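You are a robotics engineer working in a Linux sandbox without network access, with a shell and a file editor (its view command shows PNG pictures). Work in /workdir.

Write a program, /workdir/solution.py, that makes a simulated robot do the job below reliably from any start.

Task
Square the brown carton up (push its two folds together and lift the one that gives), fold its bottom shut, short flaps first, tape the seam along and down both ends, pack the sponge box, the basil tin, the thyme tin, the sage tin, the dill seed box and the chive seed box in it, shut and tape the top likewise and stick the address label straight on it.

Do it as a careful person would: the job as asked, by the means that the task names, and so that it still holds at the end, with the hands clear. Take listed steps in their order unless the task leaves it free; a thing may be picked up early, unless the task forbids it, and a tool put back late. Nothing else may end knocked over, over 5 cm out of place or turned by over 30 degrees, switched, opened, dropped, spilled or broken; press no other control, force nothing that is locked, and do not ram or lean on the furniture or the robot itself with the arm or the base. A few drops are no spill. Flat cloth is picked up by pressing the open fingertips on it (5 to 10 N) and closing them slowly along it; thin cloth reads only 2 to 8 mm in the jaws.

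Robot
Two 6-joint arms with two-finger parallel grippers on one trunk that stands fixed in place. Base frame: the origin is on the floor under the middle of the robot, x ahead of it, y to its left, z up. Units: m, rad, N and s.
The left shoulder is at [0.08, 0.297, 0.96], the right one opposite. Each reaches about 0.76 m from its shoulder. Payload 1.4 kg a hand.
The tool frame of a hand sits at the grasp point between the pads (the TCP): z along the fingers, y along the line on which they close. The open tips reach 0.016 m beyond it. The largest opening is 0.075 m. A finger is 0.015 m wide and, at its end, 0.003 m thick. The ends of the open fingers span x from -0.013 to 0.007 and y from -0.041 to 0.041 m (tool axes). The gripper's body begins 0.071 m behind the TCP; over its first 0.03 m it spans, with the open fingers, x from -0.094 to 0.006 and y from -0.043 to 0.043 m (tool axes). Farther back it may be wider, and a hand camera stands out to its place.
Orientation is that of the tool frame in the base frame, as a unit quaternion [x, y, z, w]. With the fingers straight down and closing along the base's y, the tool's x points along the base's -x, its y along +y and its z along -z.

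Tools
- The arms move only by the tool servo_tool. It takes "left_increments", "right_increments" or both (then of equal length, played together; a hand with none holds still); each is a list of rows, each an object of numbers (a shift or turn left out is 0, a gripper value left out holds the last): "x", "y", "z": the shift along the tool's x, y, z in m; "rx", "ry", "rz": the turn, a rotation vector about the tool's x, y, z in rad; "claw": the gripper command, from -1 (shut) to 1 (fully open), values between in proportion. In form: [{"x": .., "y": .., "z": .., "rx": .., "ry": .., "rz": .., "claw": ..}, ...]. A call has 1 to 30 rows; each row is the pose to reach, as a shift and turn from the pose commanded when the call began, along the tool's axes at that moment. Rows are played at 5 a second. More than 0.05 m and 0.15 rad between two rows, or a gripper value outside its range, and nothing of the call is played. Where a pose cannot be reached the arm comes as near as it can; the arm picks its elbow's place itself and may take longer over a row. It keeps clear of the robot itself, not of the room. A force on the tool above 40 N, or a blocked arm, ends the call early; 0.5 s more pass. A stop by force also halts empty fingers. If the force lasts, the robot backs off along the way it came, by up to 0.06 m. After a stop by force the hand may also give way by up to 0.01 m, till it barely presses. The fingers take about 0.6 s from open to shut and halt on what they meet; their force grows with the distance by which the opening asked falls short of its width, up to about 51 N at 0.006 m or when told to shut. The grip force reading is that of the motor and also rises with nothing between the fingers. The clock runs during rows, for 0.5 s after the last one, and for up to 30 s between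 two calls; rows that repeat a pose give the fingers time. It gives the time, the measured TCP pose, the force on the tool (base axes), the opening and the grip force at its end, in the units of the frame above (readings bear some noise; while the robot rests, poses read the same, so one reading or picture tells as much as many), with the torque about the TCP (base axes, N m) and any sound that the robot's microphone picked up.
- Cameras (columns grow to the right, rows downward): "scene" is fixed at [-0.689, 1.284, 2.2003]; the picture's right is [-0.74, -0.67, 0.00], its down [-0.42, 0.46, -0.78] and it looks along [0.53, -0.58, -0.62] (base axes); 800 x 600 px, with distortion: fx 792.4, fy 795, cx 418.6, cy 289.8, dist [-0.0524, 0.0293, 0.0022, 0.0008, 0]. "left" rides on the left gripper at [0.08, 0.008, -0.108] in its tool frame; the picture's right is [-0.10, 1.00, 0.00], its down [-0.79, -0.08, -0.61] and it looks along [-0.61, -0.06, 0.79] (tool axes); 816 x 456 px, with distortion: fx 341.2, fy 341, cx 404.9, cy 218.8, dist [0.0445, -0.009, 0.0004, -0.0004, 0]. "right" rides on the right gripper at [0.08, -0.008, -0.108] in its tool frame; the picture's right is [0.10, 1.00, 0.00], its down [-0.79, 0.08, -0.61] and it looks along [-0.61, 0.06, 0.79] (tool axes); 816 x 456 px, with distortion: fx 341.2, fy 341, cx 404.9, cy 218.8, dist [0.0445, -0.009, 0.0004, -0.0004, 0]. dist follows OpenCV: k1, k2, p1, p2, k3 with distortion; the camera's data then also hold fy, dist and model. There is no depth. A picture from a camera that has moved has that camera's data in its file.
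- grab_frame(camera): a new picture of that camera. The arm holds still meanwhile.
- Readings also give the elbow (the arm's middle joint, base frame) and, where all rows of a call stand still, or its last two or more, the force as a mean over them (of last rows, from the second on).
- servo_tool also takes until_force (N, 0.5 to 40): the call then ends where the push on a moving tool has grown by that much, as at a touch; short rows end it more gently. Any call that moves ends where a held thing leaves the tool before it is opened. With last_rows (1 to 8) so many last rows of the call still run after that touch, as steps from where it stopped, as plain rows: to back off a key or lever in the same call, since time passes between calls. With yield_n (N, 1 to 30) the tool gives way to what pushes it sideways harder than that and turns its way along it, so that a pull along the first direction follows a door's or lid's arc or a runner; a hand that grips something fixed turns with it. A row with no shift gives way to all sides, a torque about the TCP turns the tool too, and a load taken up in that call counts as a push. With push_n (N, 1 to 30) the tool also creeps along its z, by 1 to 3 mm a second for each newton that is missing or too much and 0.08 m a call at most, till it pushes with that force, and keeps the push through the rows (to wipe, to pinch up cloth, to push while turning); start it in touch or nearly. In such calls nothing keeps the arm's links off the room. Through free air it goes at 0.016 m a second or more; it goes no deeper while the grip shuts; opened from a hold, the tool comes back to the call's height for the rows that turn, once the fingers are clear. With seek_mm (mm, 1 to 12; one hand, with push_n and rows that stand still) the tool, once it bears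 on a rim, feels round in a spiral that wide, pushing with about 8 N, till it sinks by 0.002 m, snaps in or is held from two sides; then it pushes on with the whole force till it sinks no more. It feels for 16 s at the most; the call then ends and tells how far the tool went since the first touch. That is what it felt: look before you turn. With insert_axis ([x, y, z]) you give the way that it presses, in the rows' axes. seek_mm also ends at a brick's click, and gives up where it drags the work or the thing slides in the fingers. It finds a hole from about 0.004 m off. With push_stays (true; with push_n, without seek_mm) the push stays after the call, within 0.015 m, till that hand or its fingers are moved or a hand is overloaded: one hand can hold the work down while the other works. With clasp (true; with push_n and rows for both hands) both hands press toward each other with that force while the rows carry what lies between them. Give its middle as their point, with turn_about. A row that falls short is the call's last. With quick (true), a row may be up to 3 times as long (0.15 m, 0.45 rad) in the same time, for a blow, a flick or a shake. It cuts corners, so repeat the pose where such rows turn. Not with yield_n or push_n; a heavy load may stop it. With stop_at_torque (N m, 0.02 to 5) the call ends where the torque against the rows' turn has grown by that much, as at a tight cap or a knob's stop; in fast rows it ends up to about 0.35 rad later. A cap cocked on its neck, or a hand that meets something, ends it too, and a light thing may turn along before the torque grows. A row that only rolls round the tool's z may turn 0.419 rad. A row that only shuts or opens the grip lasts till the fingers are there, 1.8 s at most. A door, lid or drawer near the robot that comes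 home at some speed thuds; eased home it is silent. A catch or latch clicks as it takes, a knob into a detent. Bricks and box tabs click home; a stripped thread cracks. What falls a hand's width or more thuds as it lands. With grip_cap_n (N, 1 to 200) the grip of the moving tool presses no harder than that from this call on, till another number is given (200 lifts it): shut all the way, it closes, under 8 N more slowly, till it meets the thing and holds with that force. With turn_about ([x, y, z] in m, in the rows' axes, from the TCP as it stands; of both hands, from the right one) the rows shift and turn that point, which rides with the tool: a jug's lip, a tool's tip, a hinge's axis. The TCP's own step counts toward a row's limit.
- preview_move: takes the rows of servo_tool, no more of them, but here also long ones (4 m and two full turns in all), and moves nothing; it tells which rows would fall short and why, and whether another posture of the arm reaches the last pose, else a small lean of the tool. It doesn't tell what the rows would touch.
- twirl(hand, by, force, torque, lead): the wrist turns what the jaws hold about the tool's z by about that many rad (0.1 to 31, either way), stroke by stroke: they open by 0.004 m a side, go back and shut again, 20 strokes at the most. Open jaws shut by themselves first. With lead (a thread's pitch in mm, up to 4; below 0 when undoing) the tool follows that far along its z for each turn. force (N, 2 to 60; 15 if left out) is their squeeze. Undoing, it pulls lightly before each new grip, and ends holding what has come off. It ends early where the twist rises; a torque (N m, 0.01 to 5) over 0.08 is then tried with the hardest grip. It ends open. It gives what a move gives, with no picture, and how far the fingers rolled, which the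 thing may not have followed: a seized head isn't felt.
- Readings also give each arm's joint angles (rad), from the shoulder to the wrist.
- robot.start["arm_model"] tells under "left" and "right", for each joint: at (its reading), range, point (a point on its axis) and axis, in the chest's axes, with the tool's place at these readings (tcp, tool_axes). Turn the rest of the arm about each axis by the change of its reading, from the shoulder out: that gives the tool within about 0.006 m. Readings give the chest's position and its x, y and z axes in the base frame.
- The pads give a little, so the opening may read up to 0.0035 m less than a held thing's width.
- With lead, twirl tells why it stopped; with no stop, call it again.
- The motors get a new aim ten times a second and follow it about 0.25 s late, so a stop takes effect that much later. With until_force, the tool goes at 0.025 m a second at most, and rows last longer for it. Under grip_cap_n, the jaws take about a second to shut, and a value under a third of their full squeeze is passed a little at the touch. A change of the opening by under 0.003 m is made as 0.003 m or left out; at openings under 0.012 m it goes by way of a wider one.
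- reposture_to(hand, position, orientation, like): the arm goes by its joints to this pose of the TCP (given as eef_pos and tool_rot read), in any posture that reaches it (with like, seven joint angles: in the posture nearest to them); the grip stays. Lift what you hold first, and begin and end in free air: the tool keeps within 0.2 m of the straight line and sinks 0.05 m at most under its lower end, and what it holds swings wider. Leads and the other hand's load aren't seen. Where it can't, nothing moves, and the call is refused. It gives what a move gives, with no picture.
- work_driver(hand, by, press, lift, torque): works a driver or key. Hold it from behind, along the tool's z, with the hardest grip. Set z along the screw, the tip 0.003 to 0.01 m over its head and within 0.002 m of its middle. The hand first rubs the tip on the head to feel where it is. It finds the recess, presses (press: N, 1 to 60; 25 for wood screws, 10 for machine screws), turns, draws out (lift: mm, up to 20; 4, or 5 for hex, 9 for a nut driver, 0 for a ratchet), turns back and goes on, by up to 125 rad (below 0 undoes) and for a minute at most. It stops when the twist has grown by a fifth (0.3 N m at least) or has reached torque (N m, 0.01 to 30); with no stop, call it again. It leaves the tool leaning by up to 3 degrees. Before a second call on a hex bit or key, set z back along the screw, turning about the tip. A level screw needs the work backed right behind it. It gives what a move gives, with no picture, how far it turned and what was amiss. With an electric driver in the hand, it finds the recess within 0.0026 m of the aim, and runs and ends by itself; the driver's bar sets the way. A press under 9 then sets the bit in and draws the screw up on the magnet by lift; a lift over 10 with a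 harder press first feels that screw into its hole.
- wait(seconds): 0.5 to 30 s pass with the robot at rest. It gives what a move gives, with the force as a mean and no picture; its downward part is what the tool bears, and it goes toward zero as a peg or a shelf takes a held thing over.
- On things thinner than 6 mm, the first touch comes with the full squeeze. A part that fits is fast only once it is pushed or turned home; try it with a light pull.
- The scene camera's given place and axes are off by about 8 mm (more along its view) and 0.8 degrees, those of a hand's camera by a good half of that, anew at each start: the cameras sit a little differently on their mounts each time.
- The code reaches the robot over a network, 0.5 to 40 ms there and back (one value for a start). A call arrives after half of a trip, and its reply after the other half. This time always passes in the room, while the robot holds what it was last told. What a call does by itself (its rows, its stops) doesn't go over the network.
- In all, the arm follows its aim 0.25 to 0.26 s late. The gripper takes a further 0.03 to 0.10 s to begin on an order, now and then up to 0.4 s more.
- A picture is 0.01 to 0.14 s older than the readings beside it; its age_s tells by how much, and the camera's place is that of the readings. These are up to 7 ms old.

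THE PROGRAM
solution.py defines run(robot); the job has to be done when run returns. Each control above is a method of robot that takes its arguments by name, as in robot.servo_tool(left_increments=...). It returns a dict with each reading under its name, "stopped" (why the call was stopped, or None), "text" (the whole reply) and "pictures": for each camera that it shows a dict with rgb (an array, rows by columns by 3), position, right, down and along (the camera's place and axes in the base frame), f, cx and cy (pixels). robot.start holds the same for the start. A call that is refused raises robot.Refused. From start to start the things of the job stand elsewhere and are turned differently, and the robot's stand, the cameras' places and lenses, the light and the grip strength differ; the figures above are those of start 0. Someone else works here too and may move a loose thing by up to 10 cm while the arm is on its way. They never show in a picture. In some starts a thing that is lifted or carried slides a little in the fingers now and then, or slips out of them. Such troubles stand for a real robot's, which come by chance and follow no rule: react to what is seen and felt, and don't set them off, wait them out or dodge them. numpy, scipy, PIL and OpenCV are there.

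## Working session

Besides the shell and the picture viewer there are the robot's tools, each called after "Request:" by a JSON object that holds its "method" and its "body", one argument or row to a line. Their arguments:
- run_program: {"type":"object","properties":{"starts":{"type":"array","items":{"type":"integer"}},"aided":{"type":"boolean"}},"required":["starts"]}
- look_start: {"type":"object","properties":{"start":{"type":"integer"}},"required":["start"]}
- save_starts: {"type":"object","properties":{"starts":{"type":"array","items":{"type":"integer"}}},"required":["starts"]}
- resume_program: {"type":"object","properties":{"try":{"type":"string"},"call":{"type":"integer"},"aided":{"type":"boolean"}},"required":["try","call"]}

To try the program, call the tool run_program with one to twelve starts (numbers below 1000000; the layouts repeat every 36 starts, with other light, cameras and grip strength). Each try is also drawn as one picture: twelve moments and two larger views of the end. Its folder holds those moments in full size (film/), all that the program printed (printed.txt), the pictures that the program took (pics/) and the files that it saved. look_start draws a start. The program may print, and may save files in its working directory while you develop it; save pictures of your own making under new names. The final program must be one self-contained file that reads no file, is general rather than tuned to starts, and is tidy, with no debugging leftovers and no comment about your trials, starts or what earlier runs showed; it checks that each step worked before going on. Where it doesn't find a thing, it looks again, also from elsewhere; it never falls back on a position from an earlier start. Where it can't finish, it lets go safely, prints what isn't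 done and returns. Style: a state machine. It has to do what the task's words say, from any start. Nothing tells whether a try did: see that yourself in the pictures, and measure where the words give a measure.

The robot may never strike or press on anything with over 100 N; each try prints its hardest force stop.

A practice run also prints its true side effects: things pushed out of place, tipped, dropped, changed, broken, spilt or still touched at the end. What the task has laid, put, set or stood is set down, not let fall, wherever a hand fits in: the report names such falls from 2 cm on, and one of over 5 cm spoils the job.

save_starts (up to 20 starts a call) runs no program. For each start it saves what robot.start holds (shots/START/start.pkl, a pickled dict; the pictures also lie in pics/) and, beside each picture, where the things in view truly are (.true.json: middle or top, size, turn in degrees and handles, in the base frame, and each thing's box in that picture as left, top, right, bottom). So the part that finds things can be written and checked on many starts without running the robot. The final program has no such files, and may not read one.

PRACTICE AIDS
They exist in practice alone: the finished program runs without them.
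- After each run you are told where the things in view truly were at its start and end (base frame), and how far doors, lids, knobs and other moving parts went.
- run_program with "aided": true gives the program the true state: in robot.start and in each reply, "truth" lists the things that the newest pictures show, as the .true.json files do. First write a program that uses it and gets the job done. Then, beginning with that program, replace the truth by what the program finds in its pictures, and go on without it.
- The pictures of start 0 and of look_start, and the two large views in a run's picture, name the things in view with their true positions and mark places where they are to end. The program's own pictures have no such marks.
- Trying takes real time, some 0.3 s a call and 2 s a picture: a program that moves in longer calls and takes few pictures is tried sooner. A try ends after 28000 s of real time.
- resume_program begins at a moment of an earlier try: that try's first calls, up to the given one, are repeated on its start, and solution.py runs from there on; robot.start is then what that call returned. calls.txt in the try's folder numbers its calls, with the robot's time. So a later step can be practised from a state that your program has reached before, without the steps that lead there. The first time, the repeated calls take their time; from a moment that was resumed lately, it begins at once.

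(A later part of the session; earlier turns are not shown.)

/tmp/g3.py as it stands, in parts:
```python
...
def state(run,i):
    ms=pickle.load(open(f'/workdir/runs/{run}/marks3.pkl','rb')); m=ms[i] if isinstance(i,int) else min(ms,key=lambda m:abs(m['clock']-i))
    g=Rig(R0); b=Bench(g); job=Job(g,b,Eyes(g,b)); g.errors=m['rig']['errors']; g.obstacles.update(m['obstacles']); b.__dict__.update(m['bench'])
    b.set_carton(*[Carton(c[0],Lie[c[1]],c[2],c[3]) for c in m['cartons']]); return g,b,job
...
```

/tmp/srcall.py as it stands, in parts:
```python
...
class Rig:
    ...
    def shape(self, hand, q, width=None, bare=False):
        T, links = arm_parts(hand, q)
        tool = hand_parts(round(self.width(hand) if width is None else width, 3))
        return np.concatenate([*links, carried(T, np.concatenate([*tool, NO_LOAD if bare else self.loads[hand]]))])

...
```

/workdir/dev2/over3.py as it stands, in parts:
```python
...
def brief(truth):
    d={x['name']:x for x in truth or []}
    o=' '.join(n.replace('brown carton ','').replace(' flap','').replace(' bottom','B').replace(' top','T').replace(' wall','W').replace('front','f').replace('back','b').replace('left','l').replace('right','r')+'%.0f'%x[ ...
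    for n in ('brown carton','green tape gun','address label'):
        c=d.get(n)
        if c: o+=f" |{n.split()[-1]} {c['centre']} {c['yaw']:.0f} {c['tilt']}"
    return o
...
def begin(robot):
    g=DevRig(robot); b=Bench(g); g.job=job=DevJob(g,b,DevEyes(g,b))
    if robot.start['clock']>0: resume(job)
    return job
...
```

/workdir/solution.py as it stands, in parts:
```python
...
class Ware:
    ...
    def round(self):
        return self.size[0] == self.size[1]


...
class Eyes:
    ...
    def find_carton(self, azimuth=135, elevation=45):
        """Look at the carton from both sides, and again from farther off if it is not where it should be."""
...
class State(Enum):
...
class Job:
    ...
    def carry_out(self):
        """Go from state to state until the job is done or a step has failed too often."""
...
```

```bash
cd /workdir && ls runs/122_start30/film; sed -n 1,140p runs/122_start30/calls.txt | awk '{printf "%s %s %s | ", $1,$2,$4} NR%6==0{print ""}'; echo; ls runs/122_start30/pics | grep png | head -60 | tr '\n' ' '; echo; cat src/c_rig.py
```

```text
00_0s.png
01_59s.png
02_95s.png
03_192s.png
04_325s.png
05_517s.png
06_728s.png
07_1000s.png
08_1238s.png
09_1527s.png
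10_1784s.png
11_2151s.png
1 0.8 reposture_to | 2 3.5 servo_tool | 3 4.3 reposture_to | 4 9.9 servo_tool | 5 9.9 grab_frame | 6 16.7 servo_tool | 
7 20.7 servo_tool | 8 20.7 grab_frame | 9 22.9 servo_tool | 10 22.9 grab_frame | 11 25.1 servo_tool | 12 25.1 grab_frame | 
13 31.9 servo_tool | 14 35.6 servo_tool | 15 35.7 grab_frame | 16 39.5 servo_tool | 17 39.5 grab_frame | 18 41.7 servo_tool | 
19 41.7 grab_frame | 20 43.9 servo_tool | 21 43.9 grab_frame | 22 46.1 servo_tool | 23 46.1 grab_frame | 24 48.5 servo_tool | 
25 48.5 grab_frame | 26 51.5 servo_tool | 27 51.5 grab_frame | 28 54.1 servo_tool | 29 54.1 grab_frame | 30 56.3 servo_tool | 
31 56.3 grab_frame | 32 59.3 servo_tool | 33 59.3 grab_frame | 34 62.7 servo_tool | 35 62.7 grab_frame | 36 65.1 servo_tool | 
37 65.1 grab_frame | 38 67.5 servo_tool | 39 67.5 grab_frame | 40 70.1 servo_tool | 41 70.1 grab_frame | 42 72.7 servo_tool | 
43 72.7 grab_frame | 44 76.1 servo_tool | 45 76.1 grab_frame | 46 78.3 servo_tool | 47 78.3 grab_frame | 48 81.1 servo_tool | 
49 81.1 grab_frame | 50 84.7 servo_tool | 51 84.8 grab_frame | 52 89.0 servo_tool | 53 92.9 servo_tool | 54 92.9 grab_frame | 
55 95.1 servo_tool | 56 95.1 grab_frame | 57 97.3 servo_tool | 58 97.4 grab_frame | 59 99.5 servo_tool | 60 99.6 grab_frame | 
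61 106.4 servo_tool | 62 110.0 servo_tool | 63 110.0 grab_frame | 64 114.2 servo_tool | 65 114.2 grab_frame | 66 116.6 servo_tool | 
67 116.6 grab_frame | 68 118.8 servo_tool | 69 118.8 grab_frame | 70 120.8 servo_tool | 71 120.8 grab_frame | 72 123.4 servo_tool | 
73 123.4 grab_frame | 74 125.4 servo_tool | 75 125.4 grab_frame | 76 127.4 servo_tool | 77 127.4 grab_frame | 78 129.2 servo_tool | 
79 129.2 grab_frame | 80 131.2 servo_tool | 81 131.2 grab_frame | 82 133.4 servo_tool | 83 133.4 grab_frame | 84 135.6 servo_tool | 
85 135.6 grab_frame | 86 138.3 servo_tool | 87 138.4 grab_frame | 88 140.6 servo_tool | 89 140.6 grab_frame | 90 144.3 servo_tool | 
91 144.4 grab_frame | 92 146.8 servo_tool | 93 146.8 grab_frame | 94 148.9 servo_tool | 95 149.0 grab_frame | 96 150.9 servo_tool | 
97 151.0 grab_frame | 98 154.4 servo_tool | 99 154.4 grab_frame | 100 157.2 servo_tool | 101 191.7 servo_tool | 102 197.5 servo_tool | 
103 197.5 grab_frame | 104 197.6 grab_frame | 105 208.3 servo_tool | 106 209.3 servo_tool | 107 215.9 servo_tool | 108 217.1 servo_tool | 
109 217.1 grab_frame | 110 217.1 grab_frame | 111 220.8 servo_tool | 112 221.6 reposture_to | 113 223.0 servo_tool | 114 224.3 servo_tool | 
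115 225.1 reposture_to | 116 226.5 servo_tool | 117 232.5 servo_tool | 118 234.5 servo_tool | 119 241.2 servo_tool | 120 243.0 servo_tool | 
121 245.1 servo_tool | 122 245.1 grab_frame | 123 245.2 grab_frame | 124 250.1 servo_tool | 125 251.9 servo_tool | 126 251.9 grab_frame | 
127 251.9 grab_frame | 128 261.9 servo_tool | 129 262.9 servo_tool | 130 269.5 servo_tool | 131 269.6 grab_frame | 132 269.6 grab_frame | 
133 275.5 servo_tool | 134 281.8 servo_tool | 135 283.1 servo_tool | 136 288.0 servo_tool | 137 289.9 servo_tool | 138 293.6 servo_tool | 
139 295.7 servo_tool | 140 295.8 grab_frame | 
000_left.png 000_right.png 000_scene.png 006_left.png 010_left.png 013_left.png 015_left.png 019_left.png 022_left.png 024_left.png 026_left.png 029_left.png 031_left.png 034_left.png 036_left.png 038_left.png 041_left.png 043_left.png 046_left.png 048_left.png 051_left.png 053_left.png 056_left.png 058_left.png 061_left.png 063_left.png 067_right.png 070_right.png 072_right.png 074_right.png 078_right.png 081_right.png 083_right.png 085_right.png 088_right.png 090_right.png 092_right.png 095_right.png 097_right.png 099_right.png 101_right.png 104_right.png 106_right.png 108_right.png 111_right.png 113_right.png 115_right.png 117_right.png 120_right.png 125_left.png 126_right.png 132_left.png 133_right.png 148_left.png 149_right.png 152_left.png 153_right.png 158_left.png 159_right.png 168_left.png 
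# ------------------------------------------------------------------ moving

TABLE = 0.74
HEADROOM = 0.0035  # the hands keep this much above their poses, as the arms are stiff upright and would press hard
ROW_TIME = 0.2
NO_FORCE, NO_LOAD = np.zeros(3), np.zeros((0, 4))
SHOULDERS = balls([shoulder(hand) + Z * up for hand in HANDS for up in (-0.04, 0.01)], 0.06)


class Trouble(Exception):
    """A step did not work."""


class Slipped(Trouble):
    """A held thing left the fingers."""


class Rig:
    """Both arms, in calibrated poses, and what they must keep clear of."""

    def __init__(self, robot):
        self.robot = robot
        self.reply = robot.start
        self.errors = {hand: np.zeros(15) for hand in HANDS}
        self.aim = {hand: self.at(hand) for hand in HANDS}
        self.adrift, self.astray = set(HANDS), set()
        self.loads = dict.fromkeys(HANDS, NO_LOAD)
        self.obstacles = {'table': (pose((0.7, 0, TABLE - 0.3)), vec(0.5, 1.2, 0.3)),
                          'stand': (pose((0, 0, 0.868)), vec(0.14, 0.48, 0.028)),
                          'column': (pose((0, 0, 0.5)), vec(0.1, 0.1, 0.35)),
                          'mast': (pose((-0.04, 0, 1.3)), vec(0.03, 0.03, 0.4))}
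        self.random = np.random.default_rng(0)

    def calibrate(self, errors):
        told = {hand: self.told(hand, self.aim[hand]) for hand in HANDS}
        self.errors = dict(zip(HANDS, errors))
        self.aim = {hand: self.true(hand, told[hand]) for hand in HANDS}

    def true(self, hand, T):
        """Where the tool is when the motors read T."""
        q = inverse(hand, T)[0]
        return raised(actual(hand, q, self.errors[hand]) @ inv(forward(hand, q)) @ T, -HEADROOM)

    def told(self, hand, T):
        """What the motors read when the tool is at T."""
        guess = T
        for _ in range(3):
            guess = guess @ inv(self.true(hand, guess)) @ T
        return guess

    def reading(self, hand):
        return pose(self.reply[hand + '_eef_pos'], Rotation.from_quat(self.reply[hand + '_tool_rot']).as_matrix())

    def at(self, hand):
        return self.true(hand, self.reading(hand))

    def tip(self, hand):
        return apply(self.at(hand), FINGERTIP)

    def joints(self, hand):
        return np.delete(self.reply[hand + '_joint angles'], 2)

    def width(self, hand):
        return self.reply[hand + '_gripper_width']

    def margin(self, hand, T):
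        """How far the joints keep from their limits, and the elbow from being stretched, with the tool at T."""
        q, margin = inverse(hand, T)
        if margin > 0:
            q, margin = inverse(hand, self.told(hand, T))
        return min(margin, q[2] - STRETCHED)

    def anchor(self, hand):
        """Moves count from the commanded pose, which is not known after a stop: set it to where the hand is."""
        with contextlib.suppress(self.robot.Refused):
            reply, T = self.reply, self.at(hand)
            self.reply = self.robot.reposture_to(hand=hand, position=list(reply[hand + '_eef_pos']), like=list(reply[hand + '_joint angles']),
                                                 orientation=list(reply[hand + '_tool_rot']))
            self.aim[hand] = T
            if not self.reply['stopped']:
                self.adrift.discard(hand)
                self.astray.discard(hand)

    def play(self, rows, opening=None, **options):
        """Play rows of {hand: pose}; opening is {hand: metres between the jaws}, with 0 for shut."""
        elbows = [[inverse(hand, self.told(hand, T))[0][2] for T in (self.aim[hand], rows[-1][hand])] for hand in rows[0]]
        if any(min(ends) < STRETCHED and np.ptp(ends) > 0.05 for ends in elbows):
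            rows = rows + rows[-1:] * 10
        while rows:
            for hand in self.adrift & set(rows[0]):
                self.anchor(hand)
            sent = {hand: [reachable(hand, self.told(hand, row[hand])) for row in rows[:30]] for hand in rows[0]}
            increments = {}
            for hand, poses in sent.items():
                back = inv(self.told(hand, self.aim[hand]))
                steps = [np.r_[D[:3, 3], rotvec(D[:3, :3])].tolist() for D in (back @ T for T in poses)]
                claw = {'claw': min(2 * float(opening[hand]) / JAW - 1, 1)} if hand in (opening or ()) else {}
                increments[hand + '_increments'] = [dict(zip(('x', 'y', 'z', 'rx', 'ry', 'rz'), s), **claw) for s in steps]
            try:
                self.reply = self.robot.servo_tool(**increments, **options)
            except self.robot.Refused as refusal:
                raise Trouble(f'a move was refused: {refusal}')
            stopped = self.reply['stopped']
            short = re.search(r'out of reach.*?row (\d+).*?short by ([\d.]+) m and ([\d.]+) rad', self.reply['text'])
            slip = re.search(r'row (\d+).*left the tool', stopped or '')
            played = int((slip or short).group(1)) if slip or short else min(len(rows), 30)
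            nearly = short and float(short.group(2)) <= 0.012 and float(short.group(3)) <= 0.1
            for hand, poses in sent.items():
                self.aim[hand] = self.at(hand) if stopped else self.true(hand, poses[played - 1])
            if stopped or short:
                (self.astray if nearly and not stopped else self.adrift).update(sent)
            if slip and any(len(self.loads[hand]) for hand in sent):
                raise Slipped('what was held slipped from the fingers')
            if short and not nearly or stopped and not slip:
                raise Trouble('a hand met something' if stopped else 'a pose was out of reach')
            rows = rows[played:]

    def move(self, *stops, speed=0.1, turn=0.5, dwell=0, **options):
        """Move the hands together in straight lines through stops of {hand: pose}."""
        rows, last = [], {hand: self.aim[hand] for stop in stops for hand in stop}
        for stop in stops:
            goal = {**last, **stop}
            seconds = max(max(vec(*apart(last[hand], goal[hand])) / (speed, turn)) for hand in goal)
            count = max(1, int(np.ceil(seconds / ROW_TIME - 0.01)))
            rows += [{hand: blend(last[hand], goal[hand], k / count) for hand in goal} for k in range(1, count + 1)]
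            last = goal
        self.play(rows + [last] * dwell, **options)

    def follow(self, hand, *poses, **options):
        self.move(*({hand: T} for T in poses), **options)

    def grip(self, hand, opening, force=200):
        self.play([{hand: self.aim[hand]}] * 5, {hand: opening}, grip_cap_n=force)

    def wait(self, seconds):
        self.reply = self.robot.wait(seconds=seconds)

    def picture(self, hand):
        return self.robot.grab_frame(camera=hand)['pictures'][hand]

    def parts(self, hand):
        T, links = arm_parts(hand, inverse(hand, self.at(hand))[0])
        return links + [carried(T, part) for part in hand_parts(round(self.width(hand), 3))]

    def shape(self, hand, q, width=None, bare=False):
        T, links = arm_parts(hand, q)
        tool = hand_parts(round(self.width(hand) if width is None else width, 3))
        return np.concatenate([*links, carried(T, np.concatenate([*tool, NO_LOAD if bare else self.loads[hand]]))])

    def gaps(self, spheres, boxes):
        return np.min([box_distance(spheres[:, :3], *box) for box in boxes], axis=0) - spheres[:, 3]

    def around(self, ignore=()):
        return [box for name, box in self.obstacles.items() if not name.startswith(ignore)]

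    def clearance(self, hand, q, width=None, ignore=(), other=None):
        """The least distance of an arm from the obstacles and the other arm's spheres, and from the shoulders below its elbow."""
        spheres = self.shape(hand, q, width)
        gap = min(self.gaps(spheres, self.around(ignore)).min(), between(spheres[5:], SHOULDERS))
        if other is None:
            return gap
        return min(gap, between(spheres, other) - 0.01)

    def eased(self, hand, T, point, boxes, width=0.0, room=0.01, hold=1.0):
        """The pose near T that is within reach and leaves room to the boxes; a point of the tool is held in place."""
        def moved(x):
            return T @ pose(point) @ nudge(x) @ pose(-point)

        def faults(x):
            q, margins = solve(hand, moved(x))
            tight = np.maximum(room - self.gaps(self.shape(hand, q, width, bare=True), boxes), 0)
            return np.r_[hold * x[:3], 0.025 * x[3:], tight, 0.3 * np.maximum(0.08 - margins, 0)]

        if not faults(np.zeros(6)).any():
            return T
        return moved(least_squares(faults, np.zeros(6), x_scale=[0.1] * 3 + [1] * 3, max_nfev=20, ftol=1e-3).x)

    def poised(self, hand, T, force=NO_FORCE, point=FINGERTIP, width=0.0):
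        """The command that has a point of the tool, placed as at T, exert a force on the carton."""
        T = self.eased(hand, T, point, self.around(('carton', 'table')), width, room=0.008, hold=5)
        return pressing(hand, T, force, point)

    def standing(self, hand):
        return self.shape(hand, inverse(hand, self.at(hand))[0])

    def plan(self, hand, start, goal):
        """Joint waypoints from start to goal that keep clear of everything, or None."""
        other = self.standing(OTHER[hand])
        ends = [(q, self.clearance(hand, q, other=other)) for q in (start, goal)]

        def length(a, b):
            return norm((a - b) * LEVERS, axis=-1)

        def free(a, b):
            for q in np.linspace(a, b, int(length(a, b) / 0.015) + 2)[1:]:
                need = min(0.035, *(gap + 0.15 * length(q, end) for end, gap in ends)) - 0.004
                if self.clearance(hand, q, other=other) < need:
                    return False
            return True

        if free(start, goal):
            return [start, goal]
        trees = [[start]], [[goal]]
        low = np.maximum(np.minimum(start, goal) - 0.9, LIMITS[:, 0] + 0.09)
        high = np.minimum(np.maximum(start, goal) + 0.9, LIMITS[:, 1] - 0.09)
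        for attempt in range(1500):
            grown, far = trees[attempt % 2], trees[1 - attempt % 2]
            sample = self.random.uniform(low, high)
            branch = min(grown, key=lambda path: length(path[-1], sample))
            q = branch[-1] + (sample - branch[-1]) * min(1, 0.12 / length(branch[-1], sample))
            if not free(branch[-1], q):
                continue
            grown.append(branch + [q])
            near = min(far, key=lambda path: length(path[-1], q))
            if free(q, near[-1]):
                path = (grown[-1] + near[::-1])[::-1 if attempt % 2 else 1]
                short = [start]
                while len(path) > 1:
                    skip = next(k for k in range(len(path) - 1, 0, -1) if k == 1 or free(path[0], path[k]))
                    path = path[skip:]
                    short.append(path[0])
                return short
        return None

    def travel(self, hand, T, opening=None, speed=0.22, dwell=0):
        """Take a hand through free air to T; its jaws close on the way, or open once it is there."""
        if hand in self.astray | self.adrift:
            self.anchor(hand)
        T = self.true(hand, reachable(hand, self.told(hand, T)))
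        path = self.plan(hand, inverse(hand, self.aim[hand])[0], inverse(hand, T)[0])
        if path is None:
            raise Trouble(f'no free way for the {hand} hand')
        rows = []
        for a, b in zip(path, path[1:]):
            fine = [forward(hand, q) for q in np.linspace(a, b, 21)]
            seconds = 20 * max(max(vec(*apart(A, B)) / (speed, 3 * speed)) for A, B in zip(fine, fine[1:]))
            pace = np.ones(int(seconds / ROW_TIME) + 3)
            pace[[1, -2]], pace[[0, -1]] = 0.7, 0.35
            rows += [{hand: forward(hand, a + (b - a) * t)} for t in np.cumsum(pace) / pace.sum()]
        widening = opening is not None and opening > self.width(hand) + 0.003
        self.play(rows + rows[-1:] * dwell, None if opening is None or widening else {hand: opening})
        if widening:
            self.grip(hand, opening)

    def back_off(self, hand, room=0.03):
        """Draw a hand straight away from whatever it is near."""
        for _ in range(3):
            T, other = self.at(hand), self.standing(OTHER[hand])

            def clear(T):
                q, margin = inverse(hand, T)
                return self.clearance(hand, q, other=other) + min(margin, 0)

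            if clear(T) > room:
                return
            ways = [Z, -T[:3, 2]] + [unit(Rz(a) @ vec(1, 0, up)) for a in rad(range(0, 360, 45)) for up in (0.2, 1.2)]
            way = max(ways, key=lambda way: sum(clear(shifted(T, way * step)) for step in (0.01, 0.02, 0.04)))
            with contextlib.suppress(Trouble):
                self.follow(hand, shifted(T, way * 0.04), speed=0.06)
```

```bash
cd /workdir && cat src/g_touches.py | sed -n 1,120p; cat dev2/mk3.sh; cat dev2/cn.sh dev2/ls.sh dev2/lf.sh; cat dev2/y3.py
```

```text
# ------------------------------------------------------------------ how the hands meet the things
# A touch is a tool pose and the force that its fingertip exerts, both in the carton's frame: x across
# the carton and away from the robot, y along it to the left, z up.

CAGE = 0.045  # how far the jaws are open round a fold


def fingertip(p, R, point=FINGERTIP):
    return pose(p, R) @ pose(-np.asarray(point))


def leaning(hand, lean, pitch=0.0):
    """Fingers down, with the wrist leaning out to the hand's own side."""
    return Ry(pitch) @ Rx(-SIDE[hand] * lean) @ DOWN


def lifted(touches, heights):
    return {hand: (raised(T, heights[hand]), force) for hand, (T, force) in touches.items()}


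def on_flat(height, force=0.0):
    """Both hands on top of the flat carton."""
    return {hand: (fingertip((-0.01, 0.09 * side - 0.015, 0.01 - 0.002 * side + height), leaning(hand, 0.6, -0.15)), -Z * force)
            for hand, side in SIDE.items()}


def at_folds(angle, force=0.0, gap=0.0, height=0.0):
    """The left hand stops one fold of the flat carton while the right one lifts the other by an angle.

    At first the fingers stand nearly upright and push level with the creases, or they would slip over the folds or wedge them shut.
    The left fingertip is either seated on the table or well clear of it, as it jams if it is pushed along."""
    stop = vec(-0.01, 0.112 + gap, 0.001 + 0.0015 * (height > 0))
    fold = vec(-0.01, -0.11 - gap - 0.152 * np.cos(angle), 0.152 * np.sin(max(angle, rad(2))) + 0.0017)
    push, seat = unit(stop - fold) * force, -Z * (2.5 + force / 5) * (height == 0)
    left, right = np.interp(deg(angle), (25, 85, 110), (0.3, 0.65, 0.95)), np.interp(deg(angle), (25, 45), (0.15, 0))
    return {LEFT: (fingertip(stop + Z * height, leaning(LEFT, left, -0.15)), seat - push),
            RIGHT: (fingertip(fold + Z * height, leaning(RIGHT, right, -0.15)), push)}


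def over_fold(angle, force=NO_FORCE, gap=0.0, height=0.0):
    """The right hand's open jaws on the lifted fold, with one fingertip on top of the tube and the other behind the fold."""
    depth = CAGE * np.sin(0.35)
    p = vec(-0.01, -0.113 - gap - 0.152 * np.cos(angle) + depth * min(0.365, 1 / np.tan(angle)), 0.152 * np.sin(angle) + 0.001 - depth + height)
    return {RIGHT: (fingertip(p, leaning(RIGHT, 0.35, -0.15), (0, -CAGE / 2, 0.016)), force)}


def caging(angle, force=0.0, gap=0.0, height=0.0):
    """The right hand has the lifted fold in its open jaws, while the left one stops the other fold."""
    touches = at_folds(angle, force, gap, height)
    return touches | over_fold(angle, touches[RIGHT][1], gap, height)


def rising(lying, goal, angle, lift=0.0):
    """The middle of the open tube on its way from lying to standing, with z toward its bottom flaps."""
    height = WALL * np.cos(angle) + (HEIGHT / 2 + FLAP) * np.sin(angle) + lift
    return raised(blend(lying, goal, angle / (np.pi / 2)), height) @ pose(R=Ry(angle - np.pi / 2))


def on_flap(hand, slant, tilt=0.0, drop=0.0, depth=0.028):
    """The jaws round the edge of the tube's upper long flap, in the frame that rising gives."""
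    side = SIDE[hand]
    R = axes((0, -side * np.sin(slant), -np.cos(slant)), (0, side * np.cos(slant), -np.sin(slant)))
    return pose((WALL - BOARD / 2, side * 0.04, HEIGHT / 2 + FLAP), Ry(tilt)) @ pose((drop, 0, -depth), R)


def flipping(hand, slant, lying, goal):
    """The poses that stand the tube up: lift the flap's edge with open jaws, then pinch it and turn it upright."""
    start, caged = rising(lying, goal, 0), rad(30)
    reach = [start @ on_flap(hand, slant, caged, depth=depth) for depth in (-0.035, 0.028)]
    tip = [rising(lying, goal, a) @ on_flap(hand, slant, caged - a, 0.02) for a in np.linspace(0, caged, 3)]
    pinch = rising(lying, goal, caged) @ on_flap(hand, slant, depth=0.02)
    turn = [rising(lying, goal, a, 0.025) @ on_flap(hand, slant, depth=0.02) for a in np.linspace(caged, np.pi / 2, 6)]
    return reach, tip, pinch, turn


def at_ends(gap=0.0, force=0.0, height=-0.022):
    """The closed fingertips on the two short walls."""
    return {hand: (fingertip((0, side * (END + 0.003 + gap), height), leaning(hand, rad(30), 0.3 * side - 0.4)),
                   -Y * side * force) for hand, side in SIDE.items()}


def on_short_flaps(angle, force=0.0, gap=0.0):
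    touches, lean = {}, rad(np.interp(deg(angle), (0, 90, 140, 160), (30, 15, 0, -4)))
    for hand, side in SIDE.items():
        out, along = vec(0, side * np.cos(angle), np.sin(angle)), vec(0, -side * np.sin(angle), np.cos(angle))
        radius = np.interp(deg(angle), (90, 170), (0.052, 0.044))
        p = vec(-0.032, side * (END - BOARD / 2), 0) + along * radius + out * (0.005 + gap)
        touches[hand] = fingertip(p, leaning(hand, lean)), -out * force
    return touches


def on_long_flap(hand, angle, radius, force=NO_FORCE, gap=0.0):
    """The left hand works the far flap and the right hand the near one; a force's x points inward.

    The left fingers first bear aslant on the flap's edge, which holds the carton down and keeps it from tipping."""
    side = SIDE[hand]
    if hand == LEFT:
        slant = rad(np.interp(deg(angle), (25, 50), (25, 10))) * (radius > 0.05)
        R, gap = leaning(hand, rad(45), -slant), gap + (FLAP - radius) * np.tan(max(slant - angle, 0))
    else:
        R = leaning(hand, rad(45), angle / 9 - rad(25)) @ Rz(-np.pi / 2)
    out, along = vec(side * np.cos(angle), 0, np.sin(angle)), vec(-side * np.sin(angle), 0, np.cos(angle))
    p = vec(side * (WALL - BOARD / 2), 0, 0) + along * radius + out * (0.002 + gap)
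    return fingertip(p, R, (0.007, -side * 0.003, 0.016)), force * vec(-side, 1, 1)


def spreading(out, height=0.0, force=0.0):
    """The fingertips inside the long flaps and so far out beyond the walls, in line so that they don't turn the carton."""
    turns = {LEFT: leaning(LEFT, rad(50), rad(6)), RIGHT: leaning(RIGHT, rad(45), -rad(25)) @ Rz(-np.pi / 2)}
    return {hand: (fingertip((-side * (WALL - BOARD + out), 0, 0.06 + height), turns[hand], (0.007, -side * 0.003, 0.016)),
                   -X * side * force)
            for hand, side in SIDE.items()}


def astride(height=0.0, force=NO_FORCE):
    """The left hand's open fingers on both long flaps."""
    return {LEFT: (fingertip((0, 0.05, 0.004 + height), leaning(LEFT, rad(15)) @ Rz(np.pi / 2), (0.007, 0, 0.016)), force)}


def on_corner(height=0.0, force=0.0):
#!/bin/bash
cd /workdir; cat src/[a-z]_*.py dev2/over3.py "$@" > solution.py
#!/bin/bash
# cn.sh RUN : call numbers of the state marks
python3 - "$1" <<'PY'
import sys,pickle,re
r='/workdir/runs/'+sys.argv[1]; calls=[(int(l.split()[0]),float(l.split()[1])) for l in open(r+'/calls.txt') if re.match(r'\d+ [\d.]+ s',l)]
print(' '.join(f"{m['tag'].lower()}@{m['clock']:.0f}={min(calls,key=lambda c:abs(c[1]-m['clock']))[0]}" for m in pickle.load(open(r+'/marks3.pkl','rb'))))
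PY
# ls.sh RUN from to : squaring log
awk -v a=$2 -v b=$3 '$1>=a && $1<=b' /workdir/runs/$1/log.txt | grep -vE ' look:| confirm ' | sed -E 's/[lrbf][TB]-?[0-9]+ //g; s/[rb]W[0-9]+ //g; s/\|(label|gun) \[[^]]*\] -?[0-9]+ [0-9]+//g; s/w0//g; s/open_up|break_open//; s/\|carton //; s/, /,/g; s/share.*TUBE//; s/\[ *-?[0-9]+\.[^]]*\]//2g' | cut -c1-${4:-135}
grep -E "$2" /workdir/runs/$1/log.txt | sed -E 's/[lrb]W[0-9]+ //g; s/[lrbf]T-?[0-9]+ //g; s/[lr]B[0-9]+ //g; s/\|(label|gun) \[[^]]*\] -?[0-9]+ [0-9]+//g; s/fold_flap//' | cut -c1-${3:-150}

def run(robot):
    job=begin(robot); g=job.rig; job.until=(State.PACK,)
    if robot.start['clock']>0: job.eyes.find_carton()
    job.carry_out(); print('END',job.state.name,round(g.reply['clock']),brief(list(g.truth.values())))
```

```bash
cd /workdir && python3 - <<'E'
import cv2,numpy as np
ims=[cv2.imread(f'/workdir/runs/122_start30/film/{f}.png') for f in ('00_0s','02_95s','03_192s','04_325s')]
print([i.shape for i in ims])
h,w=ims[0].shape[:2]
ims=[cv2.resize(i[int(h*.25):int(h*.95),int(w*.2):int(w*.85)],None,fx=760/(w*.65),fy=760/(w*.65),interpolation=cv2.INTER_CUBIC) for i in ims]
cv2.imwrite('/tmp/m2.png',np.vstack([np.hstack(ims[:2]),np.hstack(ims[2:])]))
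E
ls runs/121_start25/film; sed -n 85,175p runs/121_start25/calls.txt | awk '{printf "%s %s %s | ", $1,$2,$4} NR%6==0{print ""}'; echo; cat runs/121_start25/printed.txt; cat dev2/over3.py
```

```text
[(400, 640, 3), (400, 640, 3), (400, 640, 3), (400, 640, 3)]
00_0s.png
01_58s.png
02_112s.png
03_217s.png
04_333s.png
05_521s.png
06_729s.png
07_951s.png
08_1174s.png
09_1445s.png
10_1786s.png
11_2159s.png
85 132.9 grab_frame | 86 135.7 servo_tool | 87 135.7 grab_frame | 88 138.0 servo_tool | 89 138.0 grab_frame | 90 141.8 servo_tool | 
91 141.8 grab_frame | 92 144.2 servo_tool | 93 144.2 grab_frame | 94 146.4 servo_tool | 95 146.4 grab_frame | 96 148.4 servo_tool | 
97 148.4 grab_frame | 98 151.8 servo_tool | 99 151.8 grab_frame | 100 154.6 servo_tool | 101 189.1 servo_tool | 102 194.7 servo_tool | 
103 194.7 grab_frame | 104 194.7 grab_frame | 105 204.5 servo_tool | 106 211.1 servo_tool | 107 212.3 servo_tool | 108 212.3 grab_frame | 
109 212.3 grab_frame | 110 216.9 servo_tool | 111 217.7 reposture_to | 112 219.1 servo_tool | 113 220.4 servo_tool | 114 221.2 reposture_to | 
115 222.6 servo_tool | 116 227.6 servo_tool | 117 229.5 servo_tool | 118 233.2 servo_tool | 119 235.1 servo_tool | 120 235.1 grab_frame | 
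121 235.2 grab_frame | 122 240.1 servo_tool | 123 241.7 servo_tool | 124 241.7 grab_frame | 125 241.7 grab_frame | 126 252.4 servo_tool | 
127 254.7 servo_tool | 128 257.9 servo_tool | 129 257.9 grab_frame | 130 257.9 grab_frame | 131 261.7 servo_tool | 132 268.4 servo_tool | 
133 272.5 servo_tool | 134 273.6 servo_tool | 135 278.1 servo_tool | 136 280.0 servo_tool | 137 283.4 servo_tool | 138 285.4 servo_tool | 
139 285.4 grab_frame | 140 285.4 grab_frame | 141 296.1 servo_tool | 142 299.4 servo_tool | 143 299.4 grab_frame | 144 299.5 grab_frame | 
145 303.1 servo_tool | 146 304.7 servo_tool | 147 306.6 servo_tool | 148 308.2 servo_tool | 149 311.9 servo_tool | 150 315.2 servo_tool | 
151 320.7 wait | 152 327.1 servo_tool | 153 328.5 servo_tool | 154 333.2 servo_tool | 155 335.1 servo_tool | 156 339.2 servo_tool | 
157 341.1 servo_tool | 158 341.2 grab_frame | 159 341.2 grab_frame | 160 352.6 servo_tool | 161 357.0 servo_tool | 162 357.0 grab_frame | 
163 357.1 grab_frame | 164 360.7 servo_tool | 165 364.0 servo_tool | 166 370.6 servo_tool | 167 373.4 servo_tool | 168 377.4 servo_tool | 
169 381.7 servo_tool | 170 386.1 servo_tool | 171 387.5 servo_tool | 172 391.7 servo_tool | 173 393.6 servo_tool | 174 399.3 servo_tool | 
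175 401.1 servo_tool | 
Trying to open the flat carton: a hand met something.
Trying to pack the goods: what the hand is to take has been moved.
Trying to pack the goods: what the hand is to take has been moved.
# ---- development overlay
import pickle,glob,time,os,sys,traceback
np.set_printoptions(precision=4, suppress=True, linewidth=200)
V=vec; SH=-1
class DevRig(Rig):
    keep=False
    def __init__(s,robot):
        s.truth={}; s.fresh={}; s.n=0; s.marks=[]; s.verbose=False; Rig.__init__(s,robot); s.note(robot.start); s.fake=type(robot).__name__=='Fake'
    def force(s,h): return np.array(s.reply[h+'_contact_force'])
    def note(s,r):
        for t in r.get('truth') or []:
            s.truth[t['name']]=t
    def play(s,rows,*a,**k):
        where=[f for f in traceback.extract_stack() if f.name not in ('play','move','follow','work','travel','reach','grip','roll','go','come_over')][-1]
        m={h:min(s.margin(h,r[h]) for r in rows[::3]+rows[-1:]) for h in rows[0]}
        for h in m:
            if m[h]<-0.03 and s.fake: print('  limit',h,round(m[h],2),where.name,where.lineno)
        if s.fake:
            for h in rows[0]:
                g=min((s.gap(h,r[h]) for r in rows[::2]+rows[-1:]),key=lambda x:x[1])
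                if g[1]<2: print('  gap',h,g,where.name,where.lineno)
        try: Rig.play(s,rows,*a,**k)
        finally:
            s.note(s.reply); log(s,where)
        if 'left the tool' in (s.reply['stopped'] or ''): print('[slip',round(s.reply['clock']),where.name,end='] ')
        if s.reply.get('sound'): print('[sound',round(s.reply['clock']),s.reply['sound'],where.name,end='] ')
    def grip(s,h,opening,**k):
        Rig.grip(s,h,opening,**k); f=sys._getframe(1)
        if s.fake and opening==0 and f.f_code.co_name in ('take_gun','pick'):
            s.robot.w[h]=f.f_locals['ware'].size[1] if 'ware' in f.f_locals else 0.022; s.reply=s.robot.rep()
    def pic(s,c,tag=''):
        r=s.robot.grab_frame(camera=c); s.note(r); p=r['pictures'][c]
        if c in HANDS:
            C=s.at(c)@camera_mount(c,s.errors[c]); p=dict(p,position=C[:3,3],right=C[:3,0],down=C[:3,1],along=C[:3,2])
        p['hands']={h:(s.at(h),s.width(h)) for h in HANDS}; p['truth']=r.get('truth'); p['cam']=c; p['tag']=str(tag); s.n+=1; s.fresh={t['name']:t for t in r.get('truth') or []}
        s.keep and pickle.dump(p,open('shot%02d.pkl'%s.n,'wb')); return p
    def picture(s,h):
        if s.fake: return dict(rgb=np.zeros((4,4,3),np.uint8),f=341,fy=341,cx=400,cy=220,dist=[0]*5)
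        r=s.robot.grab_frame(camera=h); s.note(r); s.fresh={t['name']:t for t in r.get('truth') or []}; return r['pictures'][h]
    def gap(s,h,T,ignore=('carton','table','tray','gun','board')):
        sp=s.shape(h,inverse(h,T)[0]); d={n:s.gaps(sp,[b]).min() for n,b in s.obstacles.items() if not n.startswith(ignore) and not n.endswith(('tin','box'))}
        n=min(d,key=d.get); return n,round(d[n]*1e3)
def brief(truth):
    d={x['name']:x for x in truth or []}
    o=' '.join(n.replace('brown carton ','').replace(' flap','').replace(' bottom','B').replace(' top','T').replace(' wall','W').replace('front','f').replace('back','b').replace('left','l').replace('right','r')+'%.0f'%x['now'] for n,x in sorted(d.items()) if 'now' in x)
    for n in ('brown carton','green tape gun','address label'):
        c=d.get(n)
        if c: o+=f" |{n.split()[-1]} {c['centre']} {c['yaw']:.0f} {c['tilt']}"
    return o
def rolling(g):
    j=getattr(g,'job',None)
    if not j or j.hold is None or not j.bench.carton or j.bench.carton.lie is Lie.TUBE: return ''
    B=j.bench.carton.crease; G=inv(B)@g.at(RIGHT)@inv(j.hold); p=apply(G,ROLLER)-(0,0,0.003)
    return f" R{(p*1e3).round().astype(int).tolist()}L{deg(np.arctan2(-G[1,0],-G[2,0])):.0f}f{(B[:3,:3].T@g.force(RIGHT)).round().astype(int).tolist()}".replace('F','f') if norm(p)<0.2 else ''
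def log(g,where):
    with open('log.txt','a') as f:
        r=g.reply; f.write(f"{r['clock']:.1f} {where.name}:{where.lineno} {brief(r.get('truth'))} "+' '.join(f"{h[0]}{(apply(g.at(h),FINGERTIP)*1e3).round().astype(int).tolist()}F{np.round(g.force(h)).astype(int).tolist()}w{g.width(h)*1e3:.0f}" for h in HANDS)+rolling(g)+(' STOP '+r['stopped'] if r['stopped'] else '')+''.join(re.findall(r'out of reach.*',r['text']))+'\n')
def lookat(h,eye,target,roll):
    f=unit(V(*target)-V(*eye)); return pose(eye,axes(f,np.cross(Z+1e-3*X,f))@Rz(roll))@inv(camera_mount(h))
def peek(g,h,eye,target,tag=''):
    other=g.standing(OTHER[h]); best=[]
    for a in np.arange(0,6.28,0.2):
        T=lookat(h,eye,target,a)@camera_mount(h)@pose(R=Rx(-0.3))@inv(camera_mount(h)); q,m=inverse(h,T)
        best.append((min(m-0.08,0)*3+min(g.clearance(h,q,other=other),0.04)*10-0.02*norm(q-inverse(h,g.aim[h])[0]),a,T))
    sc,a,T=max(best,key=lambda x:x[0]); g.travel(h,T); return g.pic(h,tag)
def frozen(v): return dict(png=cv2.imencode('.png',v.rgb)[1],hand=v.hand,q=v.q,opening=v.opening,other_arm=v.other_arm,lens=v.lens,dist=v.dist,pose=v.pose)
def plain(c): return c and (c.place,c.lie.name,c.opening,c.flaps)
def note(g,text):
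    with open('log.txt','a') as f: f.write(f"{g.reply['clock']:.1f} # {text}\n")
def true_carton(g):
    t=g.truth; c=t.get('brown carton')
    if not c or 'brown carton' not in g.fresh: return None
    now=lambda n,d=np.nan: rad(t['brown carton '+n]['now']) if 'brown carton '+n in g.fresh else d
    z,tilt=c['centre'][2],c['tilt']; opening=now('left wall',now('right wall',np.pi-now('back wall',np.pi/2))); yaw=wrap(rad(c['yaw']+90),np.pi); P=standing_at(*c['centre'][:2],yaw)
    if tilt<20: return Carton(P,Lie.TUBE,opening)
    if tilt>160: return Carton(P@pose((0,SH*0.0762*np.cos(opening),0)),Lie.ON_SIDE,opening)
    if z>0.83: return Carton(P@pose((0.0762,SH*0.0762*np.cos(opening),0)),Lie.BOTTOM_UP,opening,V(*[now(n+' bottom flap') for n in ('back','left','front','right')]))
    return Carton(P@pose((-0.0762,SH*0.0762*np.cos(opening),0)),Lie.UPRIGHT,opening,V(*[now(n+' top flap') for n in ('front','left','back','right')]))
def off(A,B): D=inv(A)@B; return np.r_[D[:2,3]*1e3,deg(yaw_of(D))].round().astype(int).tolist()
def tell_carton(c): return f"{c.lie.name} {c.place[:2,3].round(3)} yaw {deg(yaw_of(c.place)):.0f} open {deg(c.opening):.0f} {deg(c.flaps).round()}"
_best=best; LAST=[None]
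def best(fits): LAST[0]=_best(fits); return LAST[0]
class DevEyes(Eyes):
    count=0; taken=None
    def snap(s,h):
        v=Eyes.snap(s,h)
        if s.taken is not None: s.taken.append(v)
        return v
def watched(name,kind):
    def f(s,*a,**k):
        g,b=s.rig,s.bench
        if s.taken is not None: return getattr(Eyes,name)(s,*a,**k)
        s.taken=[]; before=dict(guesses=[plain(c) for c in b.cartons],gun0=b.gun,wares0=dict(b.wares)); t0=time.process_time(); r='TROUBLE'
        try: r=getattr(Eyes,name)(s,*a,**k); return r
        finally:
            views,s.taken=s.taken,None; t=g.truth; x=''
            if kind in ('carton','ends') and not isinstance(r,str):
                c=true_carton(g); x=tell_carton(b.carton)+f" dz {s.sight.values[3]*1e3:.0f} vs guess {off(before['guesses'][0][0],b.carton.place)}"+(f" ERR {off(c.place,b.carton.place)} {c.lie.name*(c.lie!=b.carton.lie)} {deg(c.opening):.0f} {deg(c.flaps).round()}" if c else '')
            if kind=='ends': x+=f" bare {r} "+str([round(float(s.taped(side,d)),2) for side in (-1,1) for d in (0.012,0.032,0.05)])
            if kind=='gun' and 'green tape gun' in g.fresh: u=t['green tape gun']; x=f"moved {off(before['gun0'],b.gun)} ERR {off(standing_at(*u['centre'][:2],rad(u['yaw'])),b.gun)}"
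            if kind=='ware':
                w=a[0]; x=f"{w.name} moved {off(before['wares0'][w.name],b.wares[w.name])}"
                if w.name in g.fresh: u=t[w.name]; x+=f" ERR {off(standing_at(*u['centre'][:2],yaw_of(b.wares[w.name])),b.wares[w.name])[:2]} {0 if w.round else deg(wrap(yaw_of(b.wares[w.name])-rad(u['yaw']+90*(w.name[0]=='c')),np.pi)):.0f}"
            if kind in ('hold','hanging'): x=str((LAST[0].values*np.r_[1e3,1e3,57.3,1e3,57.3][:len(LAST[0].values)]).round(1))
            note(g,f"{kind} n{len(views)} share {LAST[0].share if LAST[0] and kind not in ('confirm','survey') else 0:.2f} cpu {time.process_time()-t0:.0f} {x} {r if isinstance(r,str) else ''}")
            s.count+=1; pickle.dump(dict(kind=kind,clock=g.reply['clock'],views=[frozen(v) for v in views],truth=g.truth,fresh=list(g.fresh),carton=plain(b.carton),gun=b.gun,station=b.station,tray=b.tray,at={h:g.at(h) for h in HANDS},errors=g.errors,args=[v.name if isinstance(v,Ware) else v if isinstance(v,np.ndarray) else None for v in a],**before),open('look%03d_%s.pkl'%(s.count,kind),'wb'))
    setattr(DevEyes,name,f)
for n,k in dict(survey='survey',find_carton='carton',confirm_carton='confirm',sees_bare_end='ends',find_gun='gun',find_hold='hold',find_ware='ware',find_wares='wares',find_label='label',find_hanging_label='hanging').items(): watched(n,k)
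def mark(job):
    g,b=job.rig,job.bench
    g.marks.append(pickle.loads(pickle.dumps(dict(clock=g.reply['clock'],pos=g.reply['right_eef_pos']+g.reply['left_eef_pos'] if isinstance(g.reply['left_eef_pos'],list) else [*g.reply['right_eef_pos'],*g.reply['left_eef_pos']],tag=job.state.name,rig=dict(errors=g.errors,aim=g.aim,loads=g.loads,truth=g.truth),obstacles=g.obstacles,
        bench={k:getattr(b,k) for k in ('marks','station','gun','tray','wares')},cartons=[plain(c) for c in b.cartons],packed=len(job.packed),strips={k.name:v for k,v in job.strips.items()},job={k:getattr(job,k) for k in ('hold','tape_lacking','squeeze','fold_height','spreads')})))); pickle.dump(g.marks,open('marks3.pkl','wb'))
def resume(job):
    g,b,r=job.rig,job.bench,job.rig.robot.start; p=[*r['right_eef_pos'],*r['left_eef_pos']]
    ms=[(abs(m['clock']-r['clock'])+100*norm(V(*p)-m['pos']),f,m) for f in sorted(glob.glob('/workdir/runs/*/marks3.pkl'))[-40:] for m in pickle.load(open(f,'rb'))]
    d,f,m=min(ms,key=lambda x:x[0]); print('resumed',f[14:-11],m['tag'],round(m['clock']),round(d,1))
    g.errors,g.loads,g.truth=m['rig']['errors'],m['rig']['loads'],m['rig']['truth']; g.aim={h:g.at(h) for h in HANDS}; g.obstacles.update(m['obstacles']); b.__dict__.update(m['bench']); job.__dict__.update(m['job'])
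    b.set_carton(*[Carton(c[0],Lie[c[1]],c[2],c[3]) for c in m['cartons']]); job.packed=WARES[:m['packed']]; job.strips=Counter({Lie[k]:v for k,v in m['strips'].items()}); job.state=State[m['tag']]
class DevJob(Job):
    last=None; until=()
    def recover(s,e):
        print('  at',round(s.rig.reply['clock']),' '.join(f'{x.name}:{x.lineno}' for x in traceback.extract_tb(e.__traceback__)[2:] if x.name not in ('play','move','f'))); note(s.rig,f'TROUBLE {e}'); return Job.recover(s,e)
def staged(name):
    def f(s):
        if s.state in s.until: return State.DONE
        if s.bench.carton: mark(s)
        note(s.rig,f'STATE {name} {s.attempt}')
        if s.state is not s.last: print(s.state.name,round(s.rig.reply['clock']),end='; ',flush=True); s.last=s.state
        return getattr(Job,name)(s)
    setattr(DevJob,name,f)
for st in State:
    if st is not State.DONE: staged(st.name.lower())
def begin(robot):
    g=DevRig(robot); b=Bench(g); g.job=job=DevJob(g,b,DevEyes(g,b))
    if robot.start['clock']>0: resume(job)
    return job
def run(robot):
    job=begin(robot)
    if robot.start['clock']>0: job.eyes.find_carton()
    job.carry_out(); job.until=(); job.leave(); print('END',job.state.name,round(job.rig.reply['clock']),'cpu',round(time.process_time()))
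```

View /tmp/m2.png

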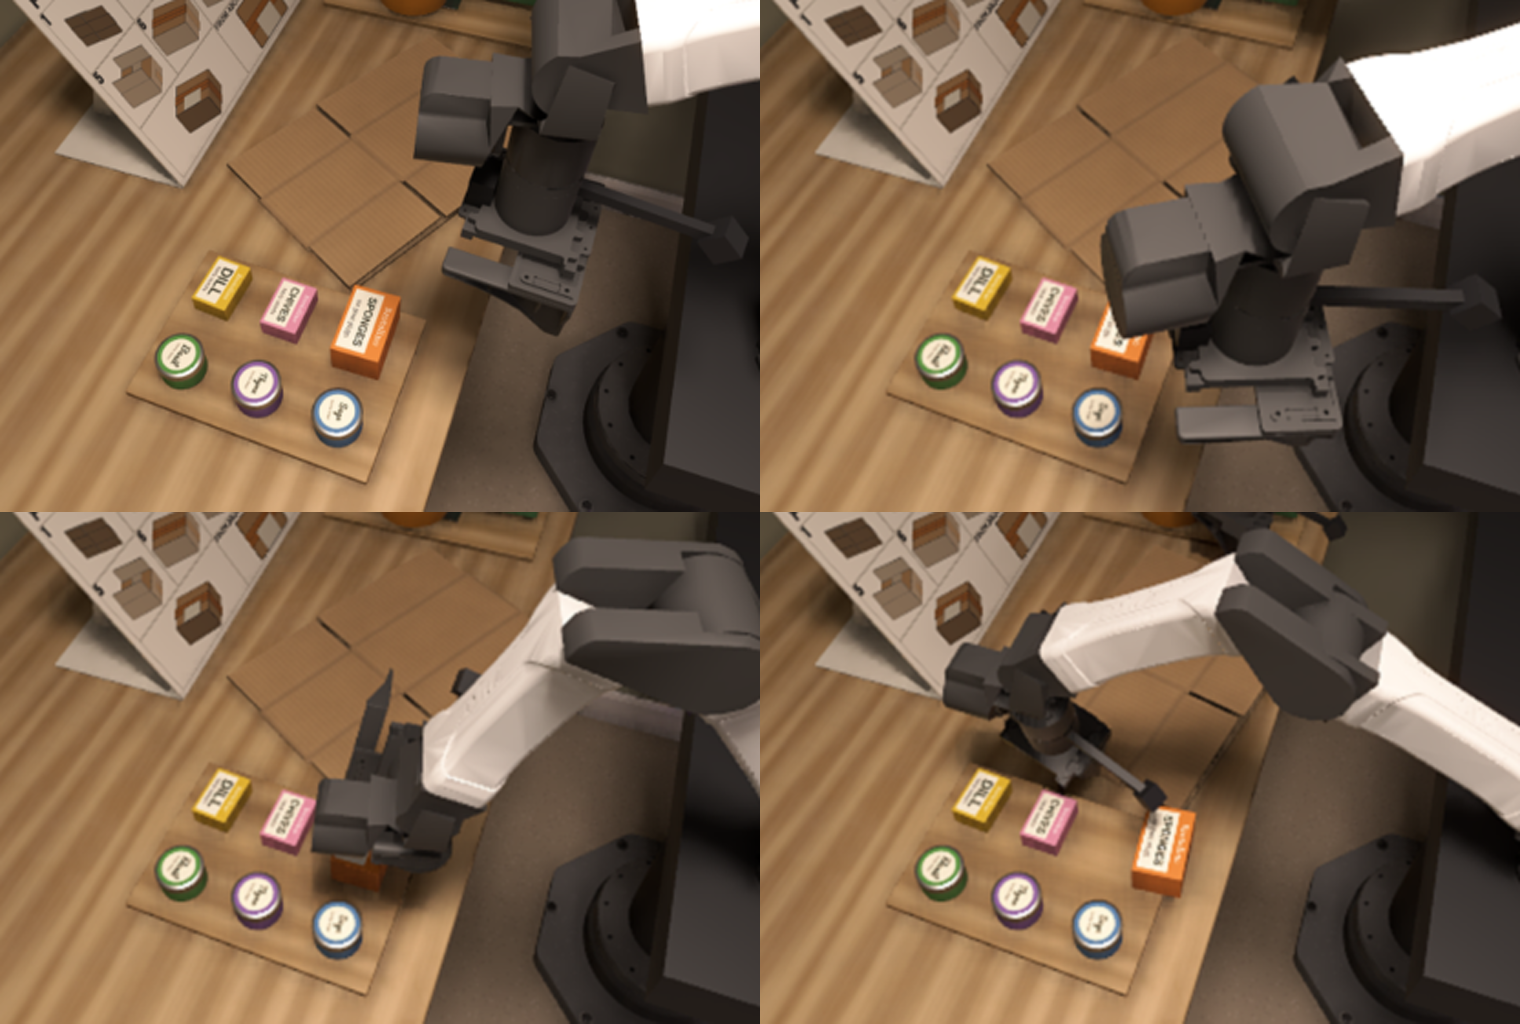

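```bash
cd /workdir && cp solution.py old/solution_v2.py && cat > dev2/y2.py <<'E'

def run(robot):
    job=begin(robot); g=job.rig; job.until=(State.SQUARE,)
    if robot.start['clock']>0: job.eyes.find_carton()
    job.carry_out(); print('END',job.state.name,round(g.reply['clock']),brief(list(g.truth.values())))
E
bash dev2/mk3.sh dev2/y2.py
```

```text
(no output)
```

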